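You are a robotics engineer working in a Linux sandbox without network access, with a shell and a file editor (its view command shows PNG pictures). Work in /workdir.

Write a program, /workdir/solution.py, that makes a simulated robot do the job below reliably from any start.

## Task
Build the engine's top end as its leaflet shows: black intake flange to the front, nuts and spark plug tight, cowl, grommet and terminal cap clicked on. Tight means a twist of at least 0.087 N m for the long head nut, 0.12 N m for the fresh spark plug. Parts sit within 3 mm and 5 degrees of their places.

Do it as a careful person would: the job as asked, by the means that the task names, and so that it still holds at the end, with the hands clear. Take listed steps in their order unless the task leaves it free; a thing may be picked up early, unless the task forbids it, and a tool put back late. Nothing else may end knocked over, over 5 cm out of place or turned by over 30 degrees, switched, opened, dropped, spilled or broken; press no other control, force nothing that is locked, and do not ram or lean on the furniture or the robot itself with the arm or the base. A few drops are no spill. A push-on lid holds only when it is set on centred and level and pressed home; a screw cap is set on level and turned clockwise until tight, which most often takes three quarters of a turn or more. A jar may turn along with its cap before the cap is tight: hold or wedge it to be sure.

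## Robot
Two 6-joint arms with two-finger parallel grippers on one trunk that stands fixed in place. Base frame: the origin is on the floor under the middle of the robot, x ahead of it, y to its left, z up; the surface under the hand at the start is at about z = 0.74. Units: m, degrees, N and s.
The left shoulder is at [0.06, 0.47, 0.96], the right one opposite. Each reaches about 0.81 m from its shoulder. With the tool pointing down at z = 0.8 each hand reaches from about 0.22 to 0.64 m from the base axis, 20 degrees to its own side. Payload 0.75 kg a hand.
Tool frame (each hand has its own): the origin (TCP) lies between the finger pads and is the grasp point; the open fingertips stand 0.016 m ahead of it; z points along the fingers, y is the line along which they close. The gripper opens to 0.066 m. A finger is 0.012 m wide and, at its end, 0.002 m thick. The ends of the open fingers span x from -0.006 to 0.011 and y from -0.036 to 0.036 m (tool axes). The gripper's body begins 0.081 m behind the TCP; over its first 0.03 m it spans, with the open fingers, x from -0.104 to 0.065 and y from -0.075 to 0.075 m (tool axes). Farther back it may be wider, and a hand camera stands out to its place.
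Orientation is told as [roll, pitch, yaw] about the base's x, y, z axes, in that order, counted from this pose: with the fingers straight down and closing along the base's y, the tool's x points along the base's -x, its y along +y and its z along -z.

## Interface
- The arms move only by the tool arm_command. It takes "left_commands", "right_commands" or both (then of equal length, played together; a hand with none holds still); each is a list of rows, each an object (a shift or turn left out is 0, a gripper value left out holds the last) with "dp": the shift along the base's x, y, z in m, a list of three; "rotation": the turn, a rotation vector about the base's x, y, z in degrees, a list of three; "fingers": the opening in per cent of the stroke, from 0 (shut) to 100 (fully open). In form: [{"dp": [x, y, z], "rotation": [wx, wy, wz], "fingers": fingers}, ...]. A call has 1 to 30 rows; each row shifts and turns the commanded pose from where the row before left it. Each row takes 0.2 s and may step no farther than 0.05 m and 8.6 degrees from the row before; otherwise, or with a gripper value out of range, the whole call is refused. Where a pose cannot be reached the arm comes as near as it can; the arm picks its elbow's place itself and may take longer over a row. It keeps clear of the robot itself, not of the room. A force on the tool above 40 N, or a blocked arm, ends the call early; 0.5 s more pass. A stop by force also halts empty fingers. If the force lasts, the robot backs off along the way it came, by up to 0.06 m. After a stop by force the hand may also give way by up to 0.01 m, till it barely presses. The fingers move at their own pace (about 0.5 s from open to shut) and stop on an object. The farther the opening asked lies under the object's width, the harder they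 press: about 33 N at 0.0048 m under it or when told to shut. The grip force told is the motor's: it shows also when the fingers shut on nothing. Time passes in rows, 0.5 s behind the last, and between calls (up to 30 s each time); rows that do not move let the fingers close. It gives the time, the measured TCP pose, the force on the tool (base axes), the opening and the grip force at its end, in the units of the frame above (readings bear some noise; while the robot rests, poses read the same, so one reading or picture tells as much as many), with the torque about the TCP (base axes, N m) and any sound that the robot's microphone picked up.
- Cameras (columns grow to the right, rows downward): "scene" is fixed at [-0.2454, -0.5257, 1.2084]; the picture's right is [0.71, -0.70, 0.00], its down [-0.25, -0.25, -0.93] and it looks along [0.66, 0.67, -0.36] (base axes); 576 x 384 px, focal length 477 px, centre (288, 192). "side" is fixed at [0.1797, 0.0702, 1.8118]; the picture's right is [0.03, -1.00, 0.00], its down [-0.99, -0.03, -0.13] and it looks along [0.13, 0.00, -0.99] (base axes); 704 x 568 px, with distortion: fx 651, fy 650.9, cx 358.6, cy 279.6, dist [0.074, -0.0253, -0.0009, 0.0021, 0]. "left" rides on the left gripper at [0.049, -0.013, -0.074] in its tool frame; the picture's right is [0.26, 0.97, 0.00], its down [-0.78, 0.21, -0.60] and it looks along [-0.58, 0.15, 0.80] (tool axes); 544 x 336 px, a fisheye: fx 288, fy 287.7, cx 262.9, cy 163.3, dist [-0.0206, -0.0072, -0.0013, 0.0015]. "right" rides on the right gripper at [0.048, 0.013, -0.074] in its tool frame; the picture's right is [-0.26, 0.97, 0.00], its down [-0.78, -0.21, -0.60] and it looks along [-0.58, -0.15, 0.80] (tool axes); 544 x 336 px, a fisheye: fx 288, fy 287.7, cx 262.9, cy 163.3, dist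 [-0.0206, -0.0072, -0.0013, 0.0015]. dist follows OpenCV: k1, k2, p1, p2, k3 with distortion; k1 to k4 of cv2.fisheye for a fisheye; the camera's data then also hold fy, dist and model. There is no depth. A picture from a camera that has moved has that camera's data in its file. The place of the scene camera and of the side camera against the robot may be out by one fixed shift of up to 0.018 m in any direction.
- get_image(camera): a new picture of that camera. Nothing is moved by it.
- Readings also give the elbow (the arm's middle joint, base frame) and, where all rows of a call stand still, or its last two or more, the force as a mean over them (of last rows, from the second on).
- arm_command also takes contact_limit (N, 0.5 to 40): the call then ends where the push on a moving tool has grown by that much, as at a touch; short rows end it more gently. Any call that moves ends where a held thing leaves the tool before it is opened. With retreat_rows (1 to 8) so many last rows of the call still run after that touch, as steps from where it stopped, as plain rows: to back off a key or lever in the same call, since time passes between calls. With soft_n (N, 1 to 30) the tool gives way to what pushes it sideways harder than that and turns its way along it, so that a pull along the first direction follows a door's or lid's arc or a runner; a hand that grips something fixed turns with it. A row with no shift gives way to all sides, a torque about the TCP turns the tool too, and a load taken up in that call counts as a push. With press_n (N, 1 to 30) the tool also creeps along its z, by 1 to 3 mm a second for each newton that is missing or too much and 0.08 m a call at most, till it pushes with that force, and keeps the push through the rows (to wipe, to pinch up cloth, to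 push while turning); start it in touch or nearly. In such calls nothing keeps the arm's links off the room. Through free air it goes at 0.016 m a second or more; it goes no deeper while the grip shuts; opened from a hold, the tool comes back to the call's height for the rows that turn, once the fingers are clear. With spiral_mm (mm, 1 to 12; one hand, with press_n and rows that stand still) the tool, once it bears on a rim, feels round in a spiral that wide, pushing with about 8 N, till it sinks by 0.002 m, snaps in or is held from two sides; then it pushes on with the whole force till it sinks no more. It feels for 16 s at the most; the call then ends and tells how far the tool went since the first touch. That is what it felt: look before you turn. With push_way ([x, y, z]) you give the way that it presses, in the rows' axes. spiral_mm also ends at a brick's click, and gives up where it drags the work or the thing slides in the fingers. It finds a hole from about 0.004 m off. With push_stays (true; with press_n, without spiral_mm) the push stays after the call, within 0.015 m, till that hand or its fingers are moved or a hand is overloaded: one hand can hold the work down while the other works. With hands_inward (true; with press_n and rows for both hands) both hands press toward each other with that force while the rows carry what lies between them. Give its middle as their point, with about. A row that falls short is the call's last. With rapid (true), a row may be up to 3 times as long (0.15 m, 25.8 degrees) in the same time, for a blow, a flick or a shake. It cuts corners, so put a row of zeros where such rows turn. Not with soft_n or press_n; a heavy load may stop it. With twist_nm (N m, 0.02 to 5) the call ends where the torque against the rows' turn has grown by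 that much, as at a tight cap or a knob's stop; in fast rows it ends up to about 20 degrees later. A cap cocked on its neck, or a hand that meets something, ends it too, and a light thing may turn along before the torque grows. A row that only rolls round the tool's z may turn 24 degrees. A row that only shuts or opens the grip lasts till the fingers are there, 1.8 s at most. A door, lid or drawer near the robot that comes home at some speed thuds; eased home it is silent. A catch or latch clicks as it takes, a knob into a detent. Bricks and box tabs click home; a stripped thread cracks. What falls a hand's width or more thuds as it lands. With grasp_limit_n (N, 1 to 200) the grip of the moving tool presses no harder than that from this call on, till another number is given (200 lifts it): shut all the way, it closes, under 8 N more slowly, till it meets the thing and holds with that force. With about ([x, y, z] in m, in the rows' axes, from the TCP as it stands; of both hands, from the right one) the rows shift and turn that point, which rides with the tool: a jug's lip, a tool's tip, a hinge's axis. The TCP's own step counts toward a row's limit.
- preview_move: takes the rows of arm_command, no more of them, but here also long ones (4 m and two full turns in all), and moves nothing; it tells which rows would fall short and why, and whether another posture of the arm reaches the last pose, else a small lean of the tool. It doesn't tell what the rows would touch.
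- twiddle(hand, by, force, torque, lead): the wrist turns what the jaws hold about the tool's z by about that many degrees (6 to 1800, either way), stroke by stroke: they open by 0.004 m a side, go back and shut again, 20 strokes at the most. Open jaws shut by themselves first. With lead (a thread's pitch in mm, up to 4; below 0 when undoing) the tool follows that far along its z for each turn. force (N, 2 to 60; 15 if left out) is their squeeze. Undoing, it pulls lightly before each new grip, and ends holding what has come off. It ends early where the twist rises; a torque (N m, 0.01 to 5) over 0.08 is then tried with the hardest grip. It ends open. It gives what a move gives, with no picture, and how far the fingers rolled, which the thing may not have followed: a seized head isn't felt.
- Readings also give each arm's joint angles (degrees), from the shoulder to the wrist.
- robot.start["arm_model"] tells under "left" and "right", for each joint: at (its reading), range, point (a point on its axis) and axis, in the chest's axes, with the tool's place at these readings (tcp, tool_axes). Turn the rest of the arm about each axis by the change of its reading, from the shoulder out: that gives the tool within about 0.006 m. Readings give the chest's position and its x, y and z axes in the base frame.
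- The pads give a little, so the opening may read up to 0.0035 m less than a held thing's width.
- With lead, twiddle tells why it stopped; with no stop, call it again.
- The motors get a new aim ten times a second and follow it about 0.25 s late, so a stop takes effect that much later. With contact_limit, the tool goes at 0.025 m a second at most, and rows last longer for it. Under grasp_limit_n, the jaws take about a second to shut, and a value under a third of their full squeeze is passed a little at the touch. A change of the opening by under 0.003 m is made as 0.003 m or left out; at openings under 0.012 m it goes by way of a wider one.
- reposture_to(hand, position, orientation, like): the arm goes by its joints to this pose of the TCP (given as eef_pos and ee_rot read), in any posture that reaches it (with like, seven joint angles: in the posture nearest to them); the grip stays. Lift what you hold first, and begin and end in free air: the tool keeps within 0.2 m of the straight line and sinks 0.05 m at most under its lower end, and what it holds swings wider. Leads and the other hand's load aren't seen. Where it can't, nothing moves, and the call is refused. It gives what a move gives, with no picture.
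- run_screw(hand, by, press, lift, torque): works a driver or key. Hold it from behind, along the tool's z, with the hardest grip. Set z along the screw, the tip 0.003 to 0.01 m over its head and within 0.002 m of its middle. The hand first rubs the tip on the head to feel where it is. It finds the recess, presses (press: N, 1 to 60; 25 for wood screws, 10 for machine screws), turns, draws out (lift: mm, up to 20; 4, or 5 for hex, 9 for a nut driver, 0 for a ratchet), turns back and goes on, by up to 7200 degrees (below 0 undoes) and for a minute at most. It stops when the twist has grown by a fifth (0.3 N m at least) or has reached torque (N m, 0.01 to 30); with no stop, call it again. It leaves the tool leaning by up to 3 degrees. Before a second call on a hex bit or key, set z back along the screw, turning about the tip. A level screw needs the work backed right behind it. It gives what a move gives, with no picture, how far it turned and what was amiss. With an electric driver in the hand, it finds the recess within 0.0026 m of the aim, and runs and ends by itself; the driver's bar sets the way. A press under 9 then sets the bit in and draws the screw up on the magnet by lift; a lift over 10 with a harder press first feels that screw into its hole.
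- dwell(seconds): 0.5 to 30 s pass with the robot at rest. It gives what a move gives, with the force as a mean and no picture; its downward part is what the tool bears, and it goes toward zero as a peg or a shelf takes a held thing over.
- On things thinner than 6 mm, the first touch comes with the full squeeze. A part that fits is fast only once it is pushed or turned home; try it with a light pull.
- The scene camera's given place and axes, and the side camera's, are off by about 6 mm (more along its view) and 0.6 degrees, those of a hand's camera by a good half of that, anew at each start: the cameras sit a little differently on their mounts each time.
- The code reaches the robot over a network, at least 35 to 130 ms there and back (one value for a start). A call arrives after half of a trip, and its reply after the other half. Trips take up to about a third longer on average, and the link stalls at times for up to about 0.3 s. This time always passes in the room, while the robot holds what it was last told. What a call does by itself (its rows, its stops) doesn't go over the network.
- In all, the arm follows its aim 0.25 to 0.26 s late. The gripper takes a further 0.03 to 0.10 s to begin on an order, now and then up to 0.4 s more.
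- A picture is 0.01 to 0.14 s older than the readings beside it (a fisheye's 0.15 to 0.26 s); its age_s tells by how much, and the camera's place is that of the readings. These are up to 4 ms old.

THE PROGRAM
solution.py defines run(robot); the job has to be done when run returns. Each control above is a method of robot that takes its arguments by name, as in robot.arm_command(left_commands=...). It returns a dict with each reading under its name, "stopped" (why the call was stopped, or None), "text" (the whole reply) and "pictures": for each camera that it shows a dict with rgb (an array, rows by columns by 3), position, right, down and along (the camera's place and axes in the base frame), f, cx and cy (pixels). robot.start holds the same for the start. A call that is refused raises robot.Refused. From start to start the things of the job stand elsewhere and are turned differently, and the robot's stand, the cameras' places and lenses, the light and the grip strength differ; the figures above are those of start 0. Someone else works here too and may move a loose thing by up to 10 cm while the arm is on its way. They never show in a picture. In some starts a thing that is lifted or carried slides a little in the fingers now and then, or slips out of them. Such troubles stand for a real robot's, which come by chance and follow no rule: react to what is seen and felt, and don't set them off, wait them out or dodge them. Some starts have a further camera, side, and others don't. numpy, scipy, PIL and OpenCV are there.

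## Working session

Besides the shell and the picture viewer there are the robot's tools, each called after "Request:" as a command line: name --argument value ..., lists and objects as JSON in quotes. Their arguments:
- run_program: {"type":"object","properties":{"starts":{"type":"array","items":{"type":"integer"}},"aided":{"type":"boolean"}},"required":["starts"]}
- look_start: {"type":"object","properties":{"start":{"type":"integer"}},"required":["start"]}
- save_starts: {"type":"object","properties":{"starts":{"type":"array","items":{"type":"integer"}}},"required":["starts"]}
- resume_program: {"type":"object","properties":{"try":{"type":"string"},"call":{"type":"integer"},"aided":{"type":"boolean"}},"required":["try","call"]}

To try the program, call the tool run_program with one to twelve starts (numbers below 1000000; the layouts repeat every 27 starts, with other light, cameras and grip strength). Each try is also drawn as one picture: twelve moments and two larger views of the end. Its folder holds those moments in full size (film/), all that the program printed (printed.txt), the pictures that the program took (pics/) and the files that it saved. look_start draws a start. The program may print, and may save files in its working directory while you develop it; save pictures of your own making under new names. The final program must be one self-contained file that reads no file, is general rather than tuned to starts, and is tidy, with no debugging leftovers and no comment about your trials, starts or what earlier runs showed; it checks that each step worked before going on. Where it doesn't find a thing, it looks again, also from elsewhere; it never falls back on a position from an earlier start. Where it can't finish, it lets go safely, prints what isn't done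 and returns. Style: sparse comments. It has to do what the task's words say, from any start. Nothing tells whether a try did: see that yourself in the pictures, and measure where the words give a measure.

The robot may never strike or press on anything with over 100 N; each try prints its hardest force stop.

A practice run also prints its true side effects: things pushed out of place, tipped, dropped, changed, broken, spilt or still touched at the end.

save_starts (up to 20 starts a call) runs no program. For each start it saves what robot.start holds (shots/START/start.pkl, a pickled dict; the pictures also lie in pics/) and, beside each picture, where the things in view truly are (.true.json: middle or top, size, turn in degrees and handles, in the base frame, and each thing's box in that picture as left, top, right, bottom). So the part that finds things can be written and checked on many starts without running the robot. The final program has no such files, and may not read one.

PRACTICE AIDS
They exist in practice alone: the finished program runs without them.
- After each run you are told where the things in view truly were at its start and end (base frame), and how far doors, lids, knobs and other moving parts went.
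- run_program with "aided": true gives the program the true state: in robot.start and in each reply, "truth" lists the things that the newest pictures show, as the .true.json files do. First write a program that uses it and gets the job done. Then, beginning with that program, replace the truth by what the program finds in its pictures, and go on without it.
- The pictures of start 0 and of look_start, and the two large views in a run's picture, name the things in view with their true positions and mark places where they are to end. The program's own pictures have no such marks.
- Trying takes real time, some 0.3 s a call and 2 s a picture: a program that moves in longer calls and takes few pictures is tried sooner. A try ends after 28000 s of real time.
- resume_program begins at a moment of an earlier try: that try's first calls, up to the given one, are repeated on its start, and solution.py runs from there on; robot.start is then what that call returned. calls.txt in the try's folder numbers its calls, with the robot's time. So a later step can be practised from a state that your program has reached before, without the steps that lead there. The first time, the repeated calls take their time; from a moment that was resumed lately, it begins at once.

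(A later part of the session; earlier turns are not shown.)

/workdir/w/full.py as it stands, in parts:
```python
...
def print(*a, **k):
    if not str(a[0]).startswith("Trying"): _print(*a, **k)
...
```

```bash
cd /workdir; cat w/src/g_find.py w/src/f_room.py
```

```text
# ---------------------------------------------------------------- finding things

CELL = 2
GROUND = np.stack(np.meshgrid(*[np.arange(c, c + n, CELL) for c, n in zip(Relief.CORNER, Relief.SIZE)], indexing='ij'), -1)


def cell(point):
    return tuple(np.clip(np.round((point[:2] - Relief.CORNER) / CELL).astype(int), 0, np.array(GROUND.shape[:2]) - 1))


def footprints(views):
    """The cells of the table that the views show, and those of them where something stands."""
    seen, bare = np.zeros((2,) + GROUND.shape[:2])
    for view in views:
        near = norm(GROUND - view.eye[:2]) < 330
        points = np.c_[GROUND[near], np.full(near.sum(), 3)]
        uv, weight = view.project(points), norm(points - view.eye) ** -2.0
        seen[near] += weight * view.shows(uv)
        bare[near] += weight * view.at(view.bare, uv)
    return seen > 0, (seen > 0) & (bare <= 0.35 * seen)


def covered(bodies, margin=0):
    mask = np.zeros(GROUND.shape[:2], np.uint8)
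    for body in bodies:
        for solid in body.shape.solids:
            cells = (carry(body.pose, solid.corners)[:, :2] - Relief.CORNER) / CELL
            cv2.fillConvexPoly(mask, cv2.convexHull(np.round(cells[:, ::-1]).astype(np.int32)), 1)
    return widened(mask, margin // CELL) > 0


def nearest_views(views, point, count):
    around = point + np.r_[np.eye(3), -np.eye(3)] * 4
    views = sorted(views, key=lambda view: norm(view.eye - point))
    return list(islice((view for view in views if view.shows(view.project(around)).all()), count))


def neighbours(bodies, point, reach=130):
    return [body for body in bodies if norm(body.pose[:2, 3] - point[:2]) < reach]


def play(kind):
    return min(7 + kind.radius / 5, 14)


def box_grid(step, *reaches):
    return np.stack(np.meshgrid(*[square_grid(reach, step)[0, :, 1] for reach in reaches], indexing='ij'), -1)


def slid(part, views, blockers, grid, lenient=0.0, far=1e6):
    """Shifts a part to the point of this grid where its edges match the views best, and not too far. Gives that match."""
    total, count, axes = np.zeros(grid.shape[:3]), 10, (part.pose @ inverse(part.local))[:3, :3]
    for view in views:
        edges = view.outline(part, blockers)
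        if len(edges) > 8:
            here, *moved = view.project(part.middle + np.r_[np.zeros((1, 3)), axes.T])
            scores = view.matches(part.pose, edges, grid @ (moved - here))
            total += len(edges) * (scores + lenient * (maximum_filter(scores, 3) - scores))
            count += len(edges)
    best = (total / count - norm(grid) / far).argmax()
    part.local = shift(*grid.reshape(-1, 3)[best]) @ part.local
    return total.flat[best] / count


def search(part, views, blockers, guesses, grid, loose):
    """Finds a part near one of these poses, the nearer to the first the likelier. Gives the share of its edges that show."""
    pairs, reaches = [(view, part) for view in views], (7, 5, 4, 3, 2, 2) * (part.kind is not WASHER) + (1.5, 1.5)
    far = 3.6 * max(part.kind.radius, part.kind.height) if part.parent else 150

    def doubt():
        return norm(offset(part.local, guesses[0]) / spread(300, far))

    def fitted(guess):
        part.local = guess
        support = share(refine(pairs, {part: (guess, loose)}, blockers, reaches)[0])
        return support - doubt(), support, part.local

    def moved(guess):
        part.local = guess
        return slid(part, views, blockers, grid, far=1.5 * far) - doubt() / 1.5, part.local
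    fits = [fitted(guesses[0])]
    if part.parent is None or fits[0][0] < part.kind.sure + 0.2:
        fits += [fitted(pose) for _, pose in sorted(map(moved, guesses), key=lambda m: -m[0])[:5]]
    _, support, part.local = max(fits, key=lambda f: f[0] - (part.parent is not None and not between_pads(part.shape, f[2], views[0].gap)))
    return support


def fit(part, views, blockers, loose, reach=0, anchors=()):
    """Fits a resting part to the views. Gives the share of its edges that they confirm."""
    free = {view.hand: (view.hand.local, spread(0.12, 0.5)) for view in views}
    free[part] = part.local, loose
    pairs = dict.fromkeys((view, body) for view in views for body in [part, *anchors])
    support, _ = refine(pairs, free, blockers, (9, 7, 6, 5)[4 - reach:] + (4, 3, 2, 1.5, 1.5))
    return share({pair: value for pair, value in support.items() if pair[1] is part})


def has_its_colour(part, views):
    """Whether the middling colour just inside a part's edges is that of its kind."""
    tints = [np.zeros((1, 3))]
    for view in views:
        edges = view.outline(part)
        P = carry(part.pose, edges[:, :3])
        side = unit(np.cross(P - view.eye, edges[:, 3:] @ part.pose[:3, :3].T))
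        P = np.r_[P + 1.5 * side, P - 1.5 * side]
        tints.append(view.at(view.tints, view.project(P[hidden(part, P + 60 * unit(P - view.eye), view.eye)])))
    wanted = part.kind.tint
    return (np.abs(np.median(np.concatenate(tints), 0) - wanted) < [0.7, 0.15, 0.12] + [0, 0.3, 0.45] * np.abs(wanted)).all()


def intake_evidence(barrel, views, blockers):
    """Above 0 where the views show the orange intake port on the side where the barrel's frame has it."""
    total = 0.0
    for side in 1, -1:
        port = carry(barrel.pose, [(-34.5 * side, y, 24 + z) for y, z in circle(2, count=4)])
        for view in views:
            facing, uv = unit(view.eye - port[0]) @ barrel.pose[:3, 0] * -side, view.project(port)
            if facing > 0.3 and view.shows(uv).all() and not any(hidden(b, port, view.eye).any() for b in blockers if b is not barrel):
                _, red, blue = view.at(view.tints, uv).mean(0)
                total += side * facing * np.clip(red - blue - 0.35, -0.3, 0.6)
    return total


def placements(kind, rests, ground):
    """Every place where a thing of this kind could rest on these cells, roughly."""
    half = int(max(kind.radius, kind.height) / CELL) + 2
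    i, j = cell(np.zeros(2))
    for rest in rests:
        outline = covered([Part(kind, rest)])[i - half:i + half + 1, j - half:j + half + 1].astype(np.float32)
        cover = cv2.filter2D(ground.astype(np.float32), -1, outline / outline.sum(), borderType=cv2.BORDER_CONSTANT)
        points, cover = GROUND[cover > 0.5], cv2.GaussianBlur(cover, (0, 0), 2)[cover > 0.5]
        while len(points):
            point = points[cover.argmax()]
            yield shift(*point) @ rest
            others = np.abs(points - point).max(1) > 1.3 * play(kind)
            others &= (cover > min(cover.max() - 0.1, 0.62 if kind.lies else 1)) | (norm(points - point) > 0.8 * half * CELL)
            points, cover = points[others], cover[others]


def rests_on(part, relief):
    """Whether a part would lie on what is under it, neither sunk into it nor in the air."""
    points = carry(part.pose, part.shape.corners * [0.6, 0.6, 1])
    return relief.depth(points, 0) < 2.5 and relief.depth(points - [0, 0, 4], 0) > 0


def detect(kind, poses, views, bodies, allowed, count=1):
    """The best things of this kind that the views show near these poses, each with the share of its edges that show."""
    parts, grid = [Part(kind, pose) for pose in poses], box_grid(play(kind) / 11.01, play(kind), play(kind), 0)

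    def match(part, looks):
        return slid(part, nearest_views(views, part.middle, looks), neighbours(bodies, part.middle, 90) * (kind is RAILS), grid, 0.5)
    if len(parts) > 300 * count:
        parts = sorted(parts, key=lambda part: -match(Part(kind, part.pose), 1))[:150 * count]
    fitted, hands = [], [view.hand.local for view in views]
    for part in sorted(parts, key=lambda part: -match(part, 3))[:100 * count]:
        if len(fitted) < 6 + 5 * count and sum(norm(part.middle - other.middle) < 8 for _, other in fitted) < 5 and allowed(part):
            seen_by = nearest_views(views, part.middle, 4)
            loose = spread([6, 6, 5] if kind.height < 3 else [1.5, 1.5, 5], [3, 3, 0.6])
            fitted.append((fit(part, seen_by, neighbours(bodies, part.middle), loose) if seen_by else 0, part))
            for view, hand in zip(views, hands):
                view.hand.local = hand
    best = []
    for support, part in sorted(fitted, key=lambda f: -f[0]):
        if support > part.sure and all(norm((part.middle - other.middle)[:2]) > 1.5 * kind.radius for _, other in best):
            best.append((support, part))
    return best[:count]


def opened(mask, radius):
    disc = cv2.getStructuringElement(cv2.MORPH_ELLIPSE, (2 * (radius // CELL) + 1,) * 2)
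    return cv2.morphologyEx(mask.astype(np.uint8), cv2.MORPH_OPEN, disc) > 0


def without_shadows(taken, known):
    """The taken cells but for the known ones and the scraps that hang on to these."""
    labels = cv2.connectedComponents(opened(taken & ~known, 4).astype(np.uint8))[1]
    scraps = np.unique(labels[widened(known.astype(np.uint8), 2) > 0])
    scraps = scraps[(scraps > 0) & (np.bincount(labels.ravel())[scraps] < 300)]
    return taken & ~known & ~np.isin(labels, scraps)


def behind_the_rim(taken):
    x, y = np.moveaxis(GROUND, -1, 0)
    rim = (taken[:, np.abs(y[0]) < 300].mean(1) > 0.8) & (x[:, 0] < -180)
    return x > x[rim, 0].max(initial=-999)


def on_table(taken):
    """The cells that belong neither to the table's surroundings nor to a leaflet."""
    vast = cv2.morphologyEx(taken.astype(np.uint8), cv2.MORPH_OPEN, np.ones((41, 61), np.uint8))
    return (widened(vast, 7) == 0) & behind_the_rim(taken)


def clutter_heights(unknown, body_front):
    """Heights to keep above, for cells that hold unknown things: wider things count as higher, and leaflets lean back."""
    x = GROUND[..., 0]
    things = (opened(unknown, 4) & behind_the_rim(unknown)).astype(np.uint8)
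    heights = np.where(things, np.minimum(8 + 2.3 * CELL * cv2.distanceTransform(things, cv2.DIST_L2, 3), 60), -0.5)
    walls = cv2.morphologyEx(things * (x > 100), cv2.MORPH_CLOSE, np.ones((1, 41), np.uint8))
    walls = np.maximum.accumulate(cv2.morphologyEx(walls, cv2.MORPH_OPEN, np.ones((11, 61), np.uint8)), 0)
    heights = np.where(walls, np.clip(2.3 * CELL * np.cumsum(walls, 0), heights, 280), heights)
    heights[x < body_front] = 98
    return np.kron(heights, np.ones((CELL, CELL))).astype(np.float32)


# ---------------------------------------------------------------- keeping clear

def skin(solids, pitch):
    """Points spread over the faces of four-sided solids."""
    points = []
    for solid in solids:
        low, high = solid.corners[:4], solid.corners[4:]
        for t in np.linspace(0, 1, int(norm(high - low).max() / pitch) + 2):
            ring = low + t * (high - low)
            for a, b in zip(ring, np.roll(ring, -1, 0)):
                points.append(np.linspace(a, b, int(norm(b - a) / pitch) + 1, endpoint=False))
    return np.concatenate(points)


PALM_SOLIDS = [*[Solid(s * np.array([(38, 0), (24, 75), (-24, 75), (-38, 0)]), -108, -80, show='') for s in (1, -1)],
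               Solid(rectangle(34, 50, x=49), -108, -80, show=''), Solid(rectangle(70, 56, x=-70), -150, -88, show=''),
               Solid(rectangle(70, 70), -230, -108, show='')]
PALM = skin(PALM_SOLIDS, 18)
BALLS = np.array([(0, 0, -5, 38), (0, 35, -55, 38), (0, -35, -55, 38), (0, 45, -105, 45), (0, -45, -105, 45),
                  (-72, 0, -115, 45), (45, 0, -92, 38), (0, 0, -165, 48)], float)


@lru_cache
def finger_skin(gap, pitch):
    return skin(finger_solids(gap), pitch)


def finger_ridges(gap):
    """Points along the long edges of the fingers' ends."""
    return np.concatenate([np.linspace(s.corners[4:], s.corners[:4], 40)[:11].reshape(-1, 3) for s in finger_solids(gap)[::2]])


def hand_shape(gap):
    return Shape(*finger_solids(gap, 's'), *PALM_SOLIDS)


def forearm(arm, Q):
    elbow, wrist, _ = (arm.base @ T for T in links(Q))
    t = np.linspace(0, 1, 9)[:, None]
    return elbow[..., None, :3, 3] * t + wrist[..., None, :3, 3] * (1 - t)


def balls(arm, Q):
    return np.concatenate([carry(arm.calibration.hand(Q), BALLS[:, :3]), forearm(arm, Q)], -2), np.r_[BALLS[:, 3], [45] * 9]


def apart(arm, Q, other, q=None):
    """Room between this arm, at each of the readings Q, and the other."""
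    (here, r), (there, s) = balls(arm, Q), balls(other, other.q if q is None else q)
    return (norm(here[..., None, :] - there) - r[:, None] - s).min((-1, -2))


def widened(image, radius):
    pitch = radius // 4
    steps = square_grid(radius - pitch)
    disc = (norm(steps) < radius - pitch + 0.3) & ((steps % max(pitch, 1) == 0) | (np.abs(steps) == radius - pitch)).all(-1)
    return cv2.dilate(cv2.dilate(image, np.ones((2 * pitch + 1,) * 2, np.uint8)), disc.astype(np.uint8))


class Relief:
    """The height of everything on the table on a 1 mm grid, and how deep the robot would reach into it."""
    CORNER, SIZE = np.array([-400, -480]), (840, 1120)

    def __init__(self, bodies, floor):
        self.heights = floor.copy()
        for body in bodies:
            for solid in body.shape.solids:
                corners, T = carry(body.pose, solid.corners), body.pose @ solid.place
                cells = np.clip(corners[:, :2] - self.CORNER, 0, np.array(self.SIZE) - 2)
                (x0, y0), (x1, y1) = cells.min(0).astype(int), cells.max(0).astype(int) + 2
                mask = np.zeros((x1 - x0, y1 - y0), np.uint8)
                cv2.fillConvexPoly(mask, cv2.convexHull(np.round(cells - [x0, y0]).astype(np.int32)[:, ::-1].copy()), 1)
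                if lean(T) < 10 and solid.holes and solid.holes[0][2] > 10:
                    cv2.circle(mask, tuple(np.round(T[:2, 3] - self.CORNER - [x0, y0]).astype(int)[::-1].tolist()), int(solid.holes[0][2]), 0, -1)
                patch = self.heights[x0:x1, y0:y1]
                patch[mask > 0] = np.maximum(patch[mask > 0], corners[:, 2].max())
        self.maps = {0: self.heights}

    def depth(self, points, margin):
        if margin not in self.maps:
            self.maps[margin] = widened(self.heights, margin)
        i, j = (np.clip((points[..., k] - (self.CORNER[k] - 0.5)).astype(np.int32), 0, self.SIZE[k] - 1) for k in (0, 1))
        return np.maximum((self.maps[margin].take(i * self.SIZE[1] + j) - points[..., 2]).max(-1), 0)

    def arm_depth(self, arm, Q, margin=0):
        palm = carry(arm.calibration.hand(Q), PALM) - [0, 0, 4 + margin]
        return np.maximum(self.depth(palm, 10 + margin), self.depth(forearm(arm, Q) - [0, 0, 40 + margin], 36))

    def reach_depth(self, arm, Q, margin):
        """The same for the whole arm with its fingers and its load."""
        points = finger_skin(round(arm.gap), 9)
        if arm.held:
            points = np.r_[points, carry(arm.held.local, arm.held.shape.corners[::2])]
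        fingers = carry(arm.calibration.hand(Q), points) - [0, 0, margin]
        return np.maximum(self.depth(fingers, 4 + margin), self.arm_depth(arm, Q, margin))


def arc(start, goal, pace=1.0):
    """Joint readings from start to goal, evenly by the joints and a row apart."""
    poses = links(np.linspace(start, goal, 9))[2]
    d = offset(poses[1:], poses[:-1])
    count = max(norm(d[:, :3]).sum() / 6.5, norm(d[:, 3:]).sum() / 28, np.abs(goal - start).max() / 8) / pace
    return np.linspace(start, goal, int(count + 0.999) + 1)[1:]


def sweep(arm, path):
    """A long move through free air."""
    arm.bias, arm.drift = np.zeros(6), np.eye(4)
    if not arm.follow(path):
        raise Trouble(f'the {arm.side} arm was stopped on its way')
    arm.move(path[-1])


def raised(q, height):
    """Joint readings with the hand that much higher, drawn in where the arm would have to stretch."""
    T = shift(z=height) @ links(q)[2]
    wrist = T[:3, 3] - HAND * T[:3, 2]
    T[:2, 3] -= unit(wrist[:2]) * max(0, norm(wrist[:2]) - np.sqrt(max(590 ** 2 - wrist[2] ** 2, 0)))
    up = joints_for(T)
    return np.clip(np.where(np.abs(up - q) < 60, up, q), JOINT_LOW + 3, JOINT_HIGH - 3) if height else q


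def route(arm, goal, relief):
    """Way points to the goal by the joints, and how near the way comes to anything."""
    start, best = arm.q, None
    for first, last in sorted(np.ndindex(5, 5), key=sum):
        stops = [start, raised(start, 55 * first), raised(goal, 55 * last), goal]
        Q = np.concatenate([[start]] + [arc(a, b, 0.5) for a, b in zip(stops, stops[1:])])
        gap = apart(arm, Q, arm.rig.other(arm))
        risk = np.maximum(relief.reach_depth(arm, Q, 1), -gap)
        cost = 30 * risk.sum() + relief.reach_depth(arm, Q, 14).sum() + np.maximum(25 - gap, 0).sum() + 0.5 * len(Q)
        if best is None or cost < best[0]:
            best = cost, stops, risk[3:-2].max(initial=0)
        if cost <= 0.5 * len(Q):
            break
    return best[1:]


def travel(arm, goal, relief, make_way=True):
    """Goes to these joint readings clear of all things. The other arm makes way if it has to and holds nothing."""
    stops, risk = route(arm, goal, relief)
    other = arm.rig.other(arm)
    if risk > 6 and make_way and not (other.held or other.is_parked):
        travel(other, other.parked, relief, False)
        stops, risk = route(arm, goal, relief)
    if risk > 6:
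        raise Trouble(f'the {arm.side} arm has no free way')
    sweep(arm, [q for a, b in zip(stops, stops[1:]) for q in arc(a, b, 0.7 if arm.held else 1.0)] or [goal])
```

```bash
cd /workdir; cat w/src/e_arm.py w/src/d_vision.py; cat w/u4.py w/p1.py w/dev.py w/sm.py w/wa.sh w/lr.sh w/ed.py
```

```text
# ---------------------------------------------------------------- the arms

class Calibration:
    """Takes joint readings to the true pose of the fingers, learned from pictures of the engine."""
    SPREAD = np.r_[0.3, 0.3, 4, 60, 60, 4, 0.01, 3, 3, 3, 3, 3, 0.02, 0.15, 0.15, 0.8, 0.8, 0.02, 0.3, 0.3, 0.3, 0.6, 0.6, 0.6]

    def __init__(self, shoulder):
        self.shoulder, self.values, self.sights = shoulder, np.zeros(24), []

    def terms(self, values):
        return nudged(self.shoulder, values[:6]), values[6:12], values[12:18], nudged(np.eye(4), values[18:])

    def hand(self, q, values=None, torques=None):
        base, zero, flex, tool = self.terms(self.values if values is None else values)
        return base @ links(q + zero + flex * (weight_torques(q) if torques is None else torques))[2] @ tool

    def joints(self, T):
        base, zero, flex, tool = self.terms(self.values)
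        q = joints_for(inverse(base) @ T @ inverse(tool)) - zero
        return q - flex * weight_torques(q)

    def learn(self, q, T, information):
        slack = np.linalg.inv(information + np.diag(spread(10, 50.0) ** -2)) + np.diag(spread(0.1, 0.4) ** 2)
        self.sights.append((q, T, np.linalg.inv(np.linalg.cholesky(slack))))
        Q, seen, weights = map(np.array, zip(*self.sights))
        torques = weight_torques(Q)

        def misfit(values):
            miss = np.einsum('nij,nj->ni', weights, offset(seen, self.hand(Q, values, torques)))
            miss *= (1 + (miss ** 2).sum(1, keepdims=True) / 40) ** -0.25
            return np.r_[miss.ravel(), values / self.SPREAD]
        self.values = least_squares(misfit, self.values, x_scale=self.SPREAD, max_nfev=12).x


class Arm:
    """One arm. Its joints trail their command by a sag and a band of friction, which every move allows for."""
    GIVE = np.array([0.3, 0.28, 0.45, 1.3, 1.2, 1.5])
    LEAST = np.array([0.2, 0.15, 0.15, 0, 0, 0])
    LEANS = np.array([turn('z', way) @ turn('y', angle) @ turn('z', -way) for angle in range(25) for way in range(0, 360, 45)])

    def __init__(self, rig, side):
        self.rig, self.side = rig, side
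        s = 1 if side == 'left' else -1
        self.shoulder = shift(60, s * 470, 960)
        self.parked = joints_for(inverse(self.shoulder) @ tool_pose((330, s * 370, 1040), -s * 20, 3))
        self.calibration = Calibration(shift(-500, 0, -740) @ self.shoulder)
        self.mount = inverse(self.shoulder @ links(self.q)[2]) @ camera_pose(rig.robot.start['pictures'][side])
        self.command, self.bias, self.drift = self.q, np.zeros(6), np.eye(4)
        self.held, self.held_gap, self.slipped = None, 0.0, False

    def reading(self, name):
        return np.array(self.rig.reply[f'{self.side}_{name}'], float)

    @property
    def q(self):
        T = np.eye(4)
        T[:3, :3] = Rotation.from_euler('xyz', self.reading('ee_rot'), degrees=True).as_matrix()
        return joints_for(inverse(self.shoulder) @ shift(*self.reading('eef_pos') * 1000) @ T @ DOWN)

    @property
    def hand(self):
        return self.drift @ self.calibration.hand(self.q)

    @property
    def pose(self):
        """Lets the arm stand as the parent frame of what it holds."""
        return self.hand

    def joints(self, T):
        return self.calibration.joints(inverse(self.drift) @ T)

    @property
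    def gap(self):
        return float(self.reading('finger_gap')) * 1000

    @property
    def base(self):
        return self.calibration.terms(self.calibration.values)[0]

    @property
    def is_parked(self):
        return np.abs(self.q - self.parked).max() < 3

    def reach(self, T):
        """Joint readings for T. Where it is out of reach, the hand leans about its point as little as it has to."""
        point = shift(*carry(T, self.point))
        Q = self.joints(point @ self.LEANS @ inverse(point) @ T)
        possible = joint_margin(Q) > -3
        if not possible.any():
            raise Trouble(f'the {self.side} arm cannot reach that far')
        return Q[possible.argmax()]

    def jacobian(self, q, point):
        """How a point of the hand moves for a degree of each joint."""
        points = carry(self.calibration.hand(q + 0.01 * np.eye(7, 6)), [point])[:, 0]
        return (points[:6] - points[6]).T / 0.01

    def finished(self, reply, command):
        """False where the robot stopped early."""
        self.command = self.q if reply['stopped'] else np.array(command, float)
        if self.held and (self.gap < 0.4 * self.held_gap or 'left the tool' in str(reply['stopped'])):
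            self.slipped = True
            raise Trouble(f'the {self.held.kind.name} slipped from the fingers')
        return not reply['stopped']

    def order(self, command):
        """Commands the joints outright. Rows add up their errors; this does not."""
        T = self.shoulder @ links(command)[2]
        like = np.insert(command * ([-1, 1, 1, -1, 1, -1] if self.side == 'left' else 1), 2, 0)
        angles = Rotation.from_matrix((T @ DOWN)[:3, :3]).as_euler('xyz', degrees=True)
        try:
            reply = self.rig.call('reposture_to', hand=self.side, position=list(T[:3, 3] / 1000), orientation=list(angles), like=list(like))
        except Trouble as trouble:
            log('REFUSED', trouble, command.round())
            return self.play([command])
        return self.finished(reply, command)

    def play(self, steps, **options):
        """Plays joint commands as rows; a plain number among them sets the fingers' gap."""
        rows, last = [], self.command
        for step in steps:
            if np.ndim(step):
                d = offset(links(step)[2], links(last)[2])
                count = int(max(norm(d[:3]) / 8.5, norm(d[3:]) / 48)) + 1
                rows += [dict(dp=list(d[3:] / 1000 / count), rotation=list(d[:3] / count))] * count
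                last = step
            else:
                rows.append(dict(fingers=float(np.clip(step / WIDE * 100, 0, 100))))
        return all(self.finished(self.rig.call('arm_command', **{self.side + '_commands': rows[i:i + 30]}, **options), last)
                   for i in range(0, len(rows), 30))

    def command_for(self, q, start):
        """The command that takes the joints from start to q."""
        load, way = weight_torques(q), np.clip((q - start) / 0.15, -1, 1)
        sag = np.array([0, 0.12 + 0.138 * load[1], 0.46, 0.9 * load[3], 0.07, 0])
        band = np.array([0.12, 0.2 + 0.09 * load[1], 0.46, 0.22, 0.26, 0.2])
        return q - sag + way * band - self.bias

    def move(self, q):
        if not self.order(self.command_for(q, self.q)):
            raise Trouble(f'the {self.side} arm was stopped on its way')

    def follow(self, path, **options):
        """Moves the joints through these readings in one sweep, with gaps among them as in play."""
        last, steps = self.q, []
        for step in path:
            steps.append(self.command_for(step, last) if np.ndim(step) else step)
            last = step if np.ndim(step) else last
        return self.play(steps, **options)

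    @property
    def point(self):
        """The point of the hand whose place matters most."""
        return self.held.local[:3, 3] if self.held else TIP

    def miss(self, T):
        return carry(self.hand, self.point) - carry(T, self.point)

    def step(self, T, learn=0.0):
        """One short move to T. The coarse big joints stay put where the others can make up for them."""
        q = self.reach(T)
        idle, J = np.abs(self.q - q) < self.LEAST, self.jacobian(q, self.point) * [[1], [1], [0.4]]
        change, free = (self.q - q) * idle, J * ~idle
        q = q + change - np.linalg.solve(free.T @ free + 0.4 * np.eye(6), free.T @ J @ change)
        self.move(q)
        self.bias = np.clip(self.bias + learn * ~idle * (self.q - q), -0.5, 0.5)

    def steer(self, T):
        """Goes straight to T, after a first short step that takes up the slack of the joints."""
        start = self.hand
        d = offset(T, start)
        length = max(norm(d[3:]), 2 * norm(d[:3]))
        for part in ([2.5 / length] if length > 7 else []) + list(np.linspace(0, 1, int(length / 30) + 2)[1:]):
            self.step(nudged(start, d * part))

    def hover(self, T, tolerance=0.6, tries=5):
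        """Comes down to T in free air, again and again till it knows how the joints trail on that way."""
        for k in range(tries):
            self.step(shift(z=6) @ T)
            self.step(T, learn=1 / (k + 1.6))
            miss = self.miss(T)
            if norm(miss[:2]) < tolerance and abs(miss[2]) < 2.5 * tolerance:
                break

    def fingers(self, gap, force=None):
        self.play([gap, gap], **({} if force is None else dict(grasp_limit_n=force)))

    def shove(self, point, force):
        """Adds this force at a point of the hand to what the soft joints press with."""
        return self.play([self.command + self.GIVE * np.degrees(force @ self.jacobian(self.q, point)) / 1000])

    def relax(self):
        """Stops pressing on whatever the hand touches."""
        self.move(self.q)

    def trust(self, view):
        """Takes the hand's pose as it was found in a picture."""
        self.drift = view.hand.local @ inverse(self.calibration.hand(view.q))

    def look(self):
        self.rig.rest()
        picture = self.rig.call('get_image', camera=self.side)['pictures'][self.side]
        view = View(picture, self.hand, self.mount, self.gap)
        view.arm, view.q = self, self.q
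        return view


def camera_pose(picture):
    T = shift(*np.array(picture['position']) * 1000)
    T[:3, :3] = Rotation.from_matrix(np.c_[picture['right'], picture['down'], picture['along']]).as_matrix()
    return T


class Rig:
    def __init__(self, robot):
        self.robot, self.reply, self.still, self.clicks = robot, dict(robot.start), False, 0
        self.left, self.right = self.arms = Arm(self, 'left'), Arm(self, 'right')

    def call(self, name, **arguments):
        try:
            reply = getattr(self.robot, name)(**arguments)
        except self.robot.Refused as refusal:
            raise Trouble(f'the robot refused: {refusal}') from refusal
        self.reply.update({k: v for k, v in reply.items() if k != 'pictures'})
        self.still = name in ('dwell', 'get_image')
        self.clicks += any('snap' in line or 'click' in line for line in reply['text'].splitlines() if line.startswith('heard'))
        return reply

    def rest(self):
        """Pictures come late, so the arms have to stand for a moment first."""
        if not self.still:
            self.call('dwell', seconds=0.5)

    def other(self, arm):
        return self.right if arm is self.left else self.left


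# ---------------------------------------------------------------- pictures

def sample(image, uv):
    uv = uv.astype(np.float32)
    return cv2.remap(image, uv[..., 0], uv[..., 1], cv2.INTER_CUBIC, borderMode=cv2.BORDER_REPLICATE)


class View:
    """A hand camera's picture, with the frames of the hand and the camera when it was taken."""
    BINS, PAD = 8, 70

    def __init__(self, picture, hand, mount, gap):
        self.rgb = np.ascontiguousarray(picture['rgb'])
        self.focal = np.array([picture['f'], picture.get('fy', picture['f'])])
        self.centre = np.array([picture['cx'], picture['cy']])
        self.bend = np.r_[np.asarray(picture['dist'])[3::-1], 1.0]
        self.size = np.array(self.rgb.shape[1::-1])
        self.hand, self.gap = Frame(hand), gap
        self.camera = Frame(mount, parent=self.hand)
        self.tone = cv2.GaussianBlur(np.sqrt(self.rgb.astype(np.float32) + 8) * 16, (0, 0), 0.6)
        self.clear = self.clear_of_fingers()

    @property
    def eye(self):
        return self.camera.pose[:3, 3]

    def project(self, points):
        X = carry(inverse(self.camera.pose), points)
        r = norm(X[..., :2]) + 1e-9
        angle = np.arctan2(r, X[..., 2])
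        return X[..., :2] * (angle * np.polyval(self.bend, np.minimum(angle, 1.4) ** 2) / r)[..., None] * self.focal + self.centre

    def ray(self, uv):
        x = (np.asarray(uv, float) - self.centre) / self.focal
        angle = r = norm(x)[..., None] + 1e-9
        for _ in range(5):
            angle = r / np.polyval(self.bend, angle ** 2)
        return np.concatenate([x / r * np.sin(angle), np.cos(angle)], -1) @ self.camera.pose[:3, :3].T

    def on_level(self, uv, z):
        way = self.ray(uv)
        return self.eye + way * (z - self.eye[2]) / np.minimum(way[..., 2:], -1e-3)

    @cached_property
    def tints(self):
        """Brightness, redness and blueness of each pixel as logarithms, counted from those of the table."""
        rgb = np.log(cv2.GaussianBlur(self.rgb.astype(np.float32), (0, 0), 0.8) + 6)
        v, u = np.nonzero(self.clear[::6, ::6])
        x, y, _ = self.on_level(6 * np.c_[u, v], 0).T
        table = (np.abs(x + 30) < 180) & (np.abs(y - 30) < 330)
        r, g, b = np.moveaxis(rgb - np.median(rgb[6 * v, 6 * u][table | (table.sum() < 80)], 0), -1, 0)
        return np.stack([g, r - g, b - g], -1)

    @cached_property
    def bare(self):
        """Where the picture shows the bare table: wide, smooth patches of its colour."""
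        tone = cv2.GaussianBlur(self.tone, (0, 0), 0.9)
        slope = norm(np.concatenate([cv2.Sobel(tone, -1, 1, 0), cv2.Sobel(tone, -1, 0, 1)], -1)) / 8
        light, red, blue = np.moveaxis(self.tints, -1, 0)
        smooth = self.clear & (slope < max(2.2, 3 * np.median(slope[self.clear])))
        smooth &= (np.abs(red) < 0.2) & (np.abs(blue) < 0.25) & (light > -0.9)
        smooth = cv2.morphologyEx(smooth.astype(np.uint8), cv2.MORPH_OPEN, np.ones((5, 5), np.uint8))
        labels = cv2.connectedComponents(smooth, connectivity=4)[1]
        area = np.bincount(labels.ravel())
        table = (area > 1500) & (np.abs(np.bincount(labels.ravel(), (blue - red).ravel())) < 0.12 * area)
        return cv2.dilate(table[labels] * smooth, np.ones((3, 3), np.uint8)) > 0

    def clear_of_fingers(self):
        mask = np.zeros(self.size[::-1], np.uint8)
        for solid in finger_solids(self.gap):
            a, b = solid.corners[:, None], solid.corners[None]
            points = np.concatenate([(a + t * (b - a)).reshape(-1, 3) for t in (0, 0.25, 0.5)])
            uv = self.project(carry(self.hand.pose, points))
            cv2.fillConvexPoly(mask, cv2.convexHull(np.round(uv).astype(np.int32)), 1)
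        mask = cv2.dilate(mask, np.ones((5, 5), np.uint8))
        v, u = np.indices(mask.shape)
        mask[norm((np.stack([u, v], -1) - self.centre) / self.focal) > LENS_RIM] = 1
        mask[:3] = mask[-3:] = mask[:, :3] = mask[:, -3:] = 1
        return mask == 0

    def at(self, image, uv):
        i = np.clip(np.round(uv).astype(int), 0, self.size - 1)
        return image[i[..., 1], i[..., 0]]

    def shows(self, uv):
        return self.at(self.clear, uv)

    def outline(self, body, blockers=()):
        """The body's edge points that this camera should see, as rows of point and tangent in the body's frame."""
< truncated lines 329-381 >
        u, v = (np.clip(np.floor(uv).astype(int), 0, self.size - 1) + self.PAD).T
        du, dv = np.moveaxis(np.clip(np.round(shifts).astype(int), -self.PAD, self.PAD), -1, 0)
        _, rows, columns = self.maps.shape
        return self.maps.ravel()[((k * rows + v) * columns + u) + (dv * columns + du)[..., None]].mean(-1) / 100


def square_grid(reach, step=1.0):
    steps = step * np.arange(-int(reach / step), int(reach / step) + 1)
    return np.stack(np.meshgrid(steps, steps, indexing='ij'), -1)


def refine(pairs, free, blockers=(), reaches=(4, 3, 2, 1.5, 1.5)):
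    """Moves the free frames till, for each pair of a view and a body, the body's edges lie on the picture's.

    free maps a frame to (expected pose, spread of its six nudges). Gives the share of each body's edge
    points that each view confirms, with their number, and the information that the pictures hold.
    """
    frames = list(free)
    bodies = list(dict.fromkeys([body for _, body in pairs] + list(blockers)))
    support = {}
    for step, reach in enumerate(reaches):
        if step % 2 == 0:
            outlines = {(view, body): view.outline(body, bodies) for view, body in pairs}
        H, g = np.zeros((6 * len(frames),) * 2), np.zeros(6 * len(frames))
        for (view, body), edges in outlines.items():
            support[view, body] = 0.0, len(edges)
            if len(edges) < 4:
                continue
            P, uv, normal, slope = view.across(body.pose, edges)
            distance, trust = view.find_edges(uv, normal, reach)
            J = np.zeros((len(P), len(g)))
            for i, frame in enumerate(frames):
                sign = (frame in body.chain()) - (frame in view.camera.chain())
                if sign:
                    axes = frame.parent.pose[:3, :3] if frame.parent else np.eye(3)
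                    J[:, 6 * i:6 * i + 6] = sign * np.c_[np.radians(np.cross(P - frame.pose[:3, 3], slope)) @ axes, slope @ axes]
            weight = trust / (1 + (distance / (0.3 * reach)) ** 2) / (0.4 * reach) ** 2
            H += J.T @ (J * weight[:, None])
            g += J.T @ (weight * distance)
            support[view, body] = np.mean((trust > 0.15) & (np.abs(distance) < 0.8)), len(edges)
        if frames:
            prior = np.concatenate([np.asarray(free[f][1], float) ** -2 for f in frames])
            drift = np.concatenate([offset(f.local, free[f][0]) for f in frames])
            d = np.linalg.solve(H + np.diag(prior), g - prior * drift)
            for i, frame in enumerate(frames):
                frame.local = nudged(frame.local, d[6 * i:6 * i + 6])
    return support, H


def spread(degrees, mm):
    return np.r_[np.broadcast_to(degrees, 3), np.broadcast_to(mm, 3)]


def share(support):
    shares, counts = np.reshape(list(support.values()), (-1, 2)).T
    return shares @ counts / max(counts.sum(), 40)
exec(open('w/dev.py').read())
cv2.setNumThreads(1)
for s in map(int,sys.argv[1:]):
    b,V=survey(s); t=time.time(); truth=b.things; b.things=[]; log=lambda *a:None
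    b.take_in(V,np.min([norm(GROUND - spot) for spot in b.WHOLE], 0) < 140); out=''
    for q in truth+[Part(RACK, shift(-155, -225)), Part(BLOCK, shift(-25, -150)), Part(RAILS, shift(-135, 225))]:
        c=[p for p in b.things if p.kind is q.kind]; p=min(c,key=lambda p:norm(q.middle-p.middle)) if c else None
        if p is None or norm(q.middle-p.middle)>3.5 or abs(min(lean(p.pose),180-lean(p.pose))-lean(q.pose))>15: out+=' | %s %s %s'%(q.kind.name,q.middle.round(),'none' if p is None else '%s lean %.0f/%.0f'%((p.middle-q.middle).round(),lean(p.pose),lean(q.pose)))
    print(s,len(b.things),'%.0fs'%(time.time()-t),out,flush=True)
    #pickle.dump(([(p.kind.name,p.local) for p in b.things],b.unknown),open('/tmp/det%d.pkl'%s,'wb'))
exec(open('w/dev.py').read())
cv2.setNumThreads(1)
def bench_of(s):
    b=offline(SURV[s],s,'survey'); truth=b.things
    things,unknown=pickle.load(open('/tmp/det%d.pkl'%s,'rb'))
    K={k.name:k for k in KINDS}
    b.things=[Part(K[n],T) for n,T in things if n!='washer']+[p for p in truth if p.kind is WASHER]
    b.unknown=unknown; b.unseen[:]=False; b.floor=clutter_heights(b.unknown,b.rig.left.base[0,3]+116)
    return b
if __name__=='__main__':
  for s in map(int,sys.argv[1:]):
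    b=bench_of(s); out=[]; t=time.time()
    for seat in seats():
        L=[]
        log=lambda *a:L.append(a)
        pl=[Planner(b,p,seat) for p in b.loose(seat.kind)]
        p=min(pl,key=lambda p:min(p.at_rest(a).min() for a in b.rig.arms))
        c,arm,way,tw,stage=p.first_leg(); k=seat.kind
        if c>45: out.append('%s %s%.0f(%.0f)%s%.0f%s'%(k.name.split()[0][:4],arm.side[0].upper(),c,p.at_rest(arm)[:,way].min(),'tp'[int(k.pinched[way])],lean(k.tools[way]@DOWN),'' if stage is None else 'S%.0f'%stage[0,2,3]))
        p.part.local=seat.pose; p.part.mounted=True
    print(s-108,'%.0fs'%(time.time()-t),' '.join(out),flush=True)
import glob,pickle,sys,os,time
sys.path.insert(0,'/workdir/w')
for f in sorted(glob.glob('/workdir/w/src/[a-y]_*.py')): exec(compile(open(f).read(),f,'exec'))
from mont import mont
np.set_printoptions(precision=2,suppress=True,linewidth=200)
def rpy_pose(p,rpy):
    T=np.eye(4); T[:3,:3]=Rotation.from_euler('xyz',rpy,degrees=True).as_matrix(); T=T@DOWN; T[:3,3]=np.array(p)*1e3; return T
def cam_pose(p):
    T=np.eye(4); T[:3,:3]=Rotation.from_matrix(np.c_[p['right'],p['down'],p['along']]).as_matrix(); T[:3,3]=np.array(p['position'])*1e3; return T
def old(run,i,start='*'):
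    f=sorted(glob.glob('/workdir/runs/%03d_start%s/%02d_*.pkl'%(run,start,i)))[0]; r=pickle.load(open(f,'rb')); h=list(r['pictures'])[0]; p=r['pictures'][h]
    T=rpy_pose(r[h+'_eef_pos'],r[h+'_ee_rot']); v=View(p,T,inverse(T)@cam_pose(p),r[h+'_finger_gap']*1e3); v.r=r; v.h=h; v.read=T; v.p=p; v.name='%d_%d'%(run,i); return v
def drawv(v,bodies,size=500,blockers=(),pad=15,gamma=1.,box=None,dots=True):
    U=[];C=[]
    for b in bodies:
        e=v.outline(b,list(bodies)+list(blockers))
        if len(e):
            P,uv,n,_=v.across(b.pose,e); d,t=v.find_edges(uv,n,1.5); U.append(uv); C.append((t>.15)&(abs(d)<.8))
    if not U: U=[np.array([[0,0],[543,335.]])]; C=[np.zeros(2,bool)]
    uv=np.concatenate(U); ok=np.concatenate(C); c=uv if box is None else v.project(box)
    x0,y0=np.clip(c.min(0)-pad,0,[500,290]).astype(int); x1,y1=np.clip(c.max(0)+pad,[x0+20,y0+20],[544,336]).astype(int)
    s=size/max(x1-x0,y1-y0); a=v.rgb[y0:y1,x0:x1,::-1]
    if gamma!=1: a=((a/255.)**gamma*255).astype(np.uint8)
    a=cv2.resize(a,None,fx=s,fy=s,interpolation=cv2.INTER_CUBIC)
    if dots:
      for p,k in zip(uv,ok): cv2.circle(a,tuple(int(x) for x in ((p-[x0,y0]+.5)*s-.5)*16),18,(0,255,0) if k else (255,0,255),-1,cv2.LINE_AA,4)
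    return np.ascontiguousarray(a[::-1,::-1])
def fitshape(make,par,names,pairs,free,reaches=(4,3,2,2,1.5,1.5),blockers=lambda v:(),pri=3.):
    """pairs: (view, body); make(par,view)->Shape"""
    frames=list(free); nf=len(names); p0=dict(par)
    for reach in reaches:
        N=nf+6*len(frames); H=np.zeros((N,N)); g=np.zeros(N); cache={}; res=[]
        for v,b in pairs:
            key=v.gap if getattr(make,'gap',0) else 0
            if key not in cache:
                s0=make(par,v); D=[]
                for n in names:
                    for eps in (1e-3,-1e-3):
                        s1=make({**par,n:par[n]+eps},v)
                        if s1.edges.shape==s0.edges.shape and abs(s1.edges[:,:3]-s0.edges[:,:3]).max()<.3: break
                    D.append((s1.edges[:,:3]-s0.edges[:,:3])/eps if s1.edges.shape==s0.edges.shape else 0*s0.edges[:,:3])
                s0.edges=np.c_[s0.edges,np.arange(len(s0.edges))]; cache[key]=s0,np.array(D).reshape(nf,len(s0.edges),3)
            s0,D=cache[key]; b.shape=s0; T=b.pose
            e=s0.edges[s0.facing(carry(inverse(T),v.eye))]; e=e[v.shows(v.project(carry(T,e[:,:3])))]
            for o in [b]+list(blockers(v)):
                k=inverse(o.pose); e=e[~o.shape.hides(carry(k@T,e[:,:3]),carry(k,v.eye))]
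            if len(e)<4: continue
            P,uv,n,sl=v.across(T,e); d,t=v.find_edges(uv,n,reach); J=np.zeros((len(P),N)); i=e[:,-1].astype(int)
            J[:,:nf]=((D[:,i]@T[:3,:3].T)*sl).sum(2).T
            for k,f in enumerate(frames):
                sg=(f in b.chain())-(f in v.camera.chain())
                if sg:
                    A=f.parent.pose[:3,:3] if f.parent else np.eye(3); J[:,nf+6*k:nf+6*k+6]=sg*np.c_[np.radians(np.cross(P-f.pose[:3,3],sl))@A,sl@A]
            w=t/(1+(d/(.3*reach))**2)/(.4*reach)**2; c=np.flatnonzero(abs(J).sum(0)); H[np.ix_(c,c)]+=J[:,c].T@(J[:,c]*w[:,None]); g+=J.T@(w*d); res.append(abs(d[t>.3])); v.sup=np.mean((t>.15)&(abs(d)<.8))
        pr=np.concatenate([np.full(nf,pri**-2.)]+[np.asarray(free[f][1],float)**-2 for f in frames]); dr=np.concatenate([[par[n]-p0[n] for n in names]]+[offset(f.local,free[f][0]) for f in frames])
        x=np.linalg.solve(H+np.diag(pr),g-pr*dr)
        for i,n in enumerate(names): par[n]+=x[i]
        for k,f in enumerate(frames): f.local=nudged(f.local,x[nf+6*k:nf+6*k+6])
    C=np.linalg.inv(H+np.diag(pr))
    print(' '.join('%s=%.2f(%.2f)'%(n,par[n],C[i,i]**.5) for i,n in enumerate(names)),'| med %.3f'%np.median(np.concatenate(res)),'sup %.2f'%np.mean([v.sup for v,b in pairs if hasattr(v,'sup')]))
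def nv(run,start,i):
    d='/workdir/runs/%03d_start%d/v%04d'%(run,start,i); r=pickle.load(open(d+'.pkl','rb')); p=dict(r['pic']); p['rgb']=cv2.imread(d+'.png')[:,:,::-1]
    v=View(p,r['hand'],r['mount'],r['gap']); v.r=r; v.q=r['q']; v.side=r['side']; v.n=i; return v
def crop(v,P,R,size=450,gamma=.75):
    c=v.project(np.array(P,float)); s=size/2/(R*288/norm(np.array(P)-v.eye))
    A=np.array([[-s,0,size/2+s*c[0]],[0,-s,size/2+s*c[1]]]); a=cv2.warpAffine(np.ascontiguousarray(v.rgb[:,:,::-1]),A,(size,size),flags=cv2.INTER_CUBIC)
    return ((a/255.)**gamma*255).astype(np.uint8),A
def over(v,P,R,bodies,size=450,gamma=.75):
    a,A=crop(v,P,R,size,gamma)
    for b in bodies:
        e=v.outline(b,bodies)
        if len(e):
            _,uv,n,_=v.across(b.pose,e); d,t=v.find_edges(uv,n,1.5)
            for p,k in zip(uv,(t>.15)&(abs(d)<.8)): cv2.circle(a,tuple(int(x) for x in (A@np.r_[p,1])*16),16,(0,255,0) if k else (255,0,255),-1,cv2.LINE_AA,4)
    return a
NAMED = dict(base=BASE_GASKET, barrel=BARREL, copper=COPPER_GASKET, head=HEAD, washer=WASHER, nut=NUT, plug=PLUG, cowl=COWL, grommet=GROMMET, cap=CAP)
def st(run,start,tag):
    S=pickle.load(open('/workdir/runs/%03d_start%d/%s.state'%(run,start,tag),'rb')); out=[]
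    for n,T,m,h in S['parts']:
        p=Part([k for k in KINDS if k.name==n][0],T); p.mounted=m; p.side=h; out.append(p)
    return out
class Fake:
    def __init__(s): s.start={}
    def put(s,side,q,gap=66.):
        T=shift(60,470 if side=='left' else -470,960)@links(q)[2]
        s.start.update({side+'_eef_pos':T[:3,3]/1e3,side+'_ee_rot':Rotation.from_matrix((T@DOWN)[:3,:3]).as_euler('xyz',degrees=True),side+'_finger_gap':gap/1e3})
def offline(run,start,tag):
    global START,ORIGIN,log,DEV
    src=open('/workdir/w/devhook.py').read(); DEV={}; START=start; log=lambda *a:print(*a)
    exec(src[src.index('LAY='):src.index('START =')],globals()); ORIGIN=np.array([440+LAY[start%27][0],30+LAY[start%27][1],740.])
    exec(src[src.index('NAMED = '):src.index('def shot(')],globals())
    f=Fake(); S=pickle.load(open('/workdir/runs/%03d_start%d/%s.state'%(run,start,tag),'rb'))
    for side,c in zip(('left','right'),S['arms']): f.put(side,c['command'])
    globals()['shot']=lambda *a,**k:None
    return load(f,run,tag)
SURV={s:(34 if s<=116 else 35 if s in(118,119,120,121,123,125) else 36) for s in range(108,135)}
def survey(start):
    run=SURV[start]; out=[]
    for l in open('/workdir/runs/%03d_start%d/log.txt'%(run,start)):
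        if ' survey ' in l and 'SAVED' not in l:
            a,b=l.split()[2:4]; out+=[nv(run,start,i) for i in range(int(a),int(b))]
    b=offline(run,start,'survey')
    for v in out: v.arm=getattr(b.rig,v.side); v.hand.local=v.arm.calibration.hand(v.q)
    return b,out
import sys,glob,re
# sm.py run [starts]: one line for each start
for d in sorted(glob.glob('/workdir/runs/%03d_start*'%int(sys.argv[1])),key=lambda d:int(d.split('start')[-1])):
    s=int(d.split('start')[-1])
    if sys.argv[2:] and str(s) not in sys.argv[2:]: continue
    out=[]; cur=None; hov=0
    try: lines=open(d+'/log.txt').read().split('\n')
    except: continue
    for l in lines:
        m=re.search(r'=== deliver (\d+) (\w+)',l)
        if m:
            hov=0
            if m[1]!=cur: cur=m[1]; out.append(' '+cur)
            else: out.append('+')
        elif 'TROUBLE' in l:
            t=l.split('TROUBLE ')[1]; t=re.sub(r'the (base gasket|copper gasket|spark plug|terminal cap|washer|nut|barrel|head|cowl|grommet) ?','',t)
            out.append('<%s@%s>'%(' '.join(t.replace('the ','').replace('is ','').split()[:3]),l[1:l.index('|')]))
        elif 'STOPPED' in l: out.append('FAIL')
        elif 'REFUSED' in l: out.append('r')
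        elif ' STOP ' in l and 'force' in l: out.append('F')
        elif 'Traceback' in l: out.append('CRASH')
        elif '] hover' in l:
            hov+=1
            if hov>1+(cur=='1'): out.append('h')
    print('%d(%d):'%(s,s%27)+''.join(out))
#!/bin/bash
# wa.sh run start [kind] : one line per attempt
/workdir/w/lg.sh $1 $2 | awk -v K="${3:-washer}" '/=== deliver/{on=index($0,K)>0} on' | grep -E "=== deliver|\] plan|\] gap|TROUBLE|examine|set down|check|at grasp" | awk '!(/ plan /&&p==substr($0,index($0," way "))){print} / plan /{p=substr($0,index($0," way "))} /===/{p=""}' | sed -E 's/^\[([0-9]+)\|([0-9]+)\] === deliver ([0-9]+) .*/\n#\3@\1|\2/; s/^\[[0-9|]+\] //; s/examine [a-z ]+(right|left) \[\(\(([.0-9]+)\), \(\[[^]]*\]\), ([0-9]+)\)\]/ex \2 l\3/; s/plan [a-z ]+(right|left) cost/\1/; s/ direct [0-9inf]+//; s/ w [0-9.]+ end [0-9]+//; s/ for [0-9.]+ force//; s/TROUBLE the [a-z]+ /!/; s/set down.*/SET/; s/check [a-z ]+ ([.0-9]+) .*/SEAT \1/; s/at grasp (\[[^]]*\]).*/\1/; s/ from the fingers//; s/ the washer//; s/ lean 0//' | awk '{ if ($1 ~ /^#/) printf "\n%s ", $0; else if (NF) printf "%s; ", $0 }' | cut -c1-${4:-260}; echo
#!/bin/bash
# lr.sh run start from to : log lines by call number
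/workdir/w/lg.sh $1 $2 | awk -F'[[|]' -v a=$3 -v b=$4 'NR>1 && $2>=a && $2<=b' | grep -v "last look\|\] found" | awk '!(/ plan /&&p==substr($0,index($0," plan "))){print} / plan /{p=substr($0,index($0," plan "))}' | cut -c1-${5:-170}
def sub(f,a,b,n=1):
    f=f if '/' in f or f.endswith('.py') else __import__('glob').glob('/workdir/w/src/%s_*.py'%f)[0]
    s=open(f).read(); assert s.count(a)>=1,(f,a); assert n!=1 or s.count(a)==1,(f,a,s.count(a)); open(f,'w').write(s.replace(a,b))
def between(f,a,b,new):
    f=f if '/' in f or f.endswith('.py') else __import__('glob').glob('/workdir/w/src/%s_*.py'%f)[0]
    s=open(f).read(); assert s.count(a)==1,(f,a,s.count(a)); i=s.index(a); j=s.index(b,i+1) if b else len(s); open(f,'w').write(s[:i]+new+s[j:])
```

```bash
cd /workdir; cp solution.py w/solution_052.py; cat > solution.py <<'E'
import time, os
def run(robot):
    t=time.time()
    for i in range(40): robot.dwell(seconds=0.5)
    print('%.1f %.1f'%(t%10000,time.time()%10000), os.cpu_count())
E
```

```text
(no output)
```

Request:
run_program --starts '[0]' --aided true

```text
start 0: the program ran to its end; ended at 44 s after 40 calls; force stops 0; side effects: none; picture: runs/053_start0/film.png
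truly, at the start (base frame, m): base gasket middle [0.305, 0.3, 0.756], turned -90.0 degrees; cylinder barrel middle [0.309, 0.404, 0.764], turned -166.0 degrees; copper head gasket middle [0.304, 0.21, 0.756], turned -88.0 degrees; cylinder head middle [0.531, 0.213, 0.754], turned 114.0 degrees; head washer middle [0.281, -0.141, 0.747], turned -85.0 degrees; head washer middle [0.285, -0.173, 0.756], turned -90.0 degrees; head washer middle [0.284, -0.205, 0.747], turned -88.0 degrees; head washer middle [0.285, -0.251, 0.751], turned -88.0 degrees; long head nut middle [0.427, -0.07, 0.748], turned -81.0 degrees; long head nut middle [0.264, -0.065, 0.748], turned -127.0 degrees; long head nut middle [0.351, -0.142, 0.748], turned -102.0 degrees; long head nut middle [0.319, -0.155, 0.748], turned -92.0 degrees; fresh spark plug middle [0.415, -0.12, 0.767], turned -90.0 degrees; red cowl middle [0.45, -0.223, 0.761], turned 48.0 degrees; cowl grommet middle [0.507, -0.106, 0.747], turned -97.0 degrees; terminal cap middle [0.56, -0.138, 0.756], turned -68.0 degrees
truly, at the end (base frame, m): base gasket middle [0.305, 0.3, 0.756], turned -90.0 degrees; cylinder barrel middle [0.309, 0.404, 0.764], turned -166.0 degrees; copper head gasket middle [0.304, 0.21, 0.756], turned -88.0 degrees; cylinder head middle [0.531, 0.213, 0.754], turned 114.0 degrees; head washer middle [0.281, -0.141, 0.747], turned -85.0 degrees; head washer middle [0.285, -0.173, 0.756], turned -90.0 degrees; head washer middle [0.284, -0.205, 0.747], turned -88.0 degrees; head washer middle [0.285, -0.251, 0.751], turned -88.0 degrees; long head nut middle [0.427, -0.07, 0.748], turned -81.0 degrees; long head nut middle [0.264, -0.065, 0.748], turned -127.0 degrees; long head nut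 middle [0.351, -0.142, 0.748], turned -102.0 degrees; long head nut middle [0.319, -0.155, 0.748], turned -92.0 degrees; fresh spark plug middle [0.415, -0.12, 0.767], turned -90.0 degrees; red cowl middle [0.45, -0.223, 0.761], turned 48.0 degrees; cowl grommet middle [0.507, -0.106, 0.747], turned -97.0 degrees; terminal cap middle [0.56, -0.138, 0.756], turned -68.0 degrees
2484.8 2507.0 2
```

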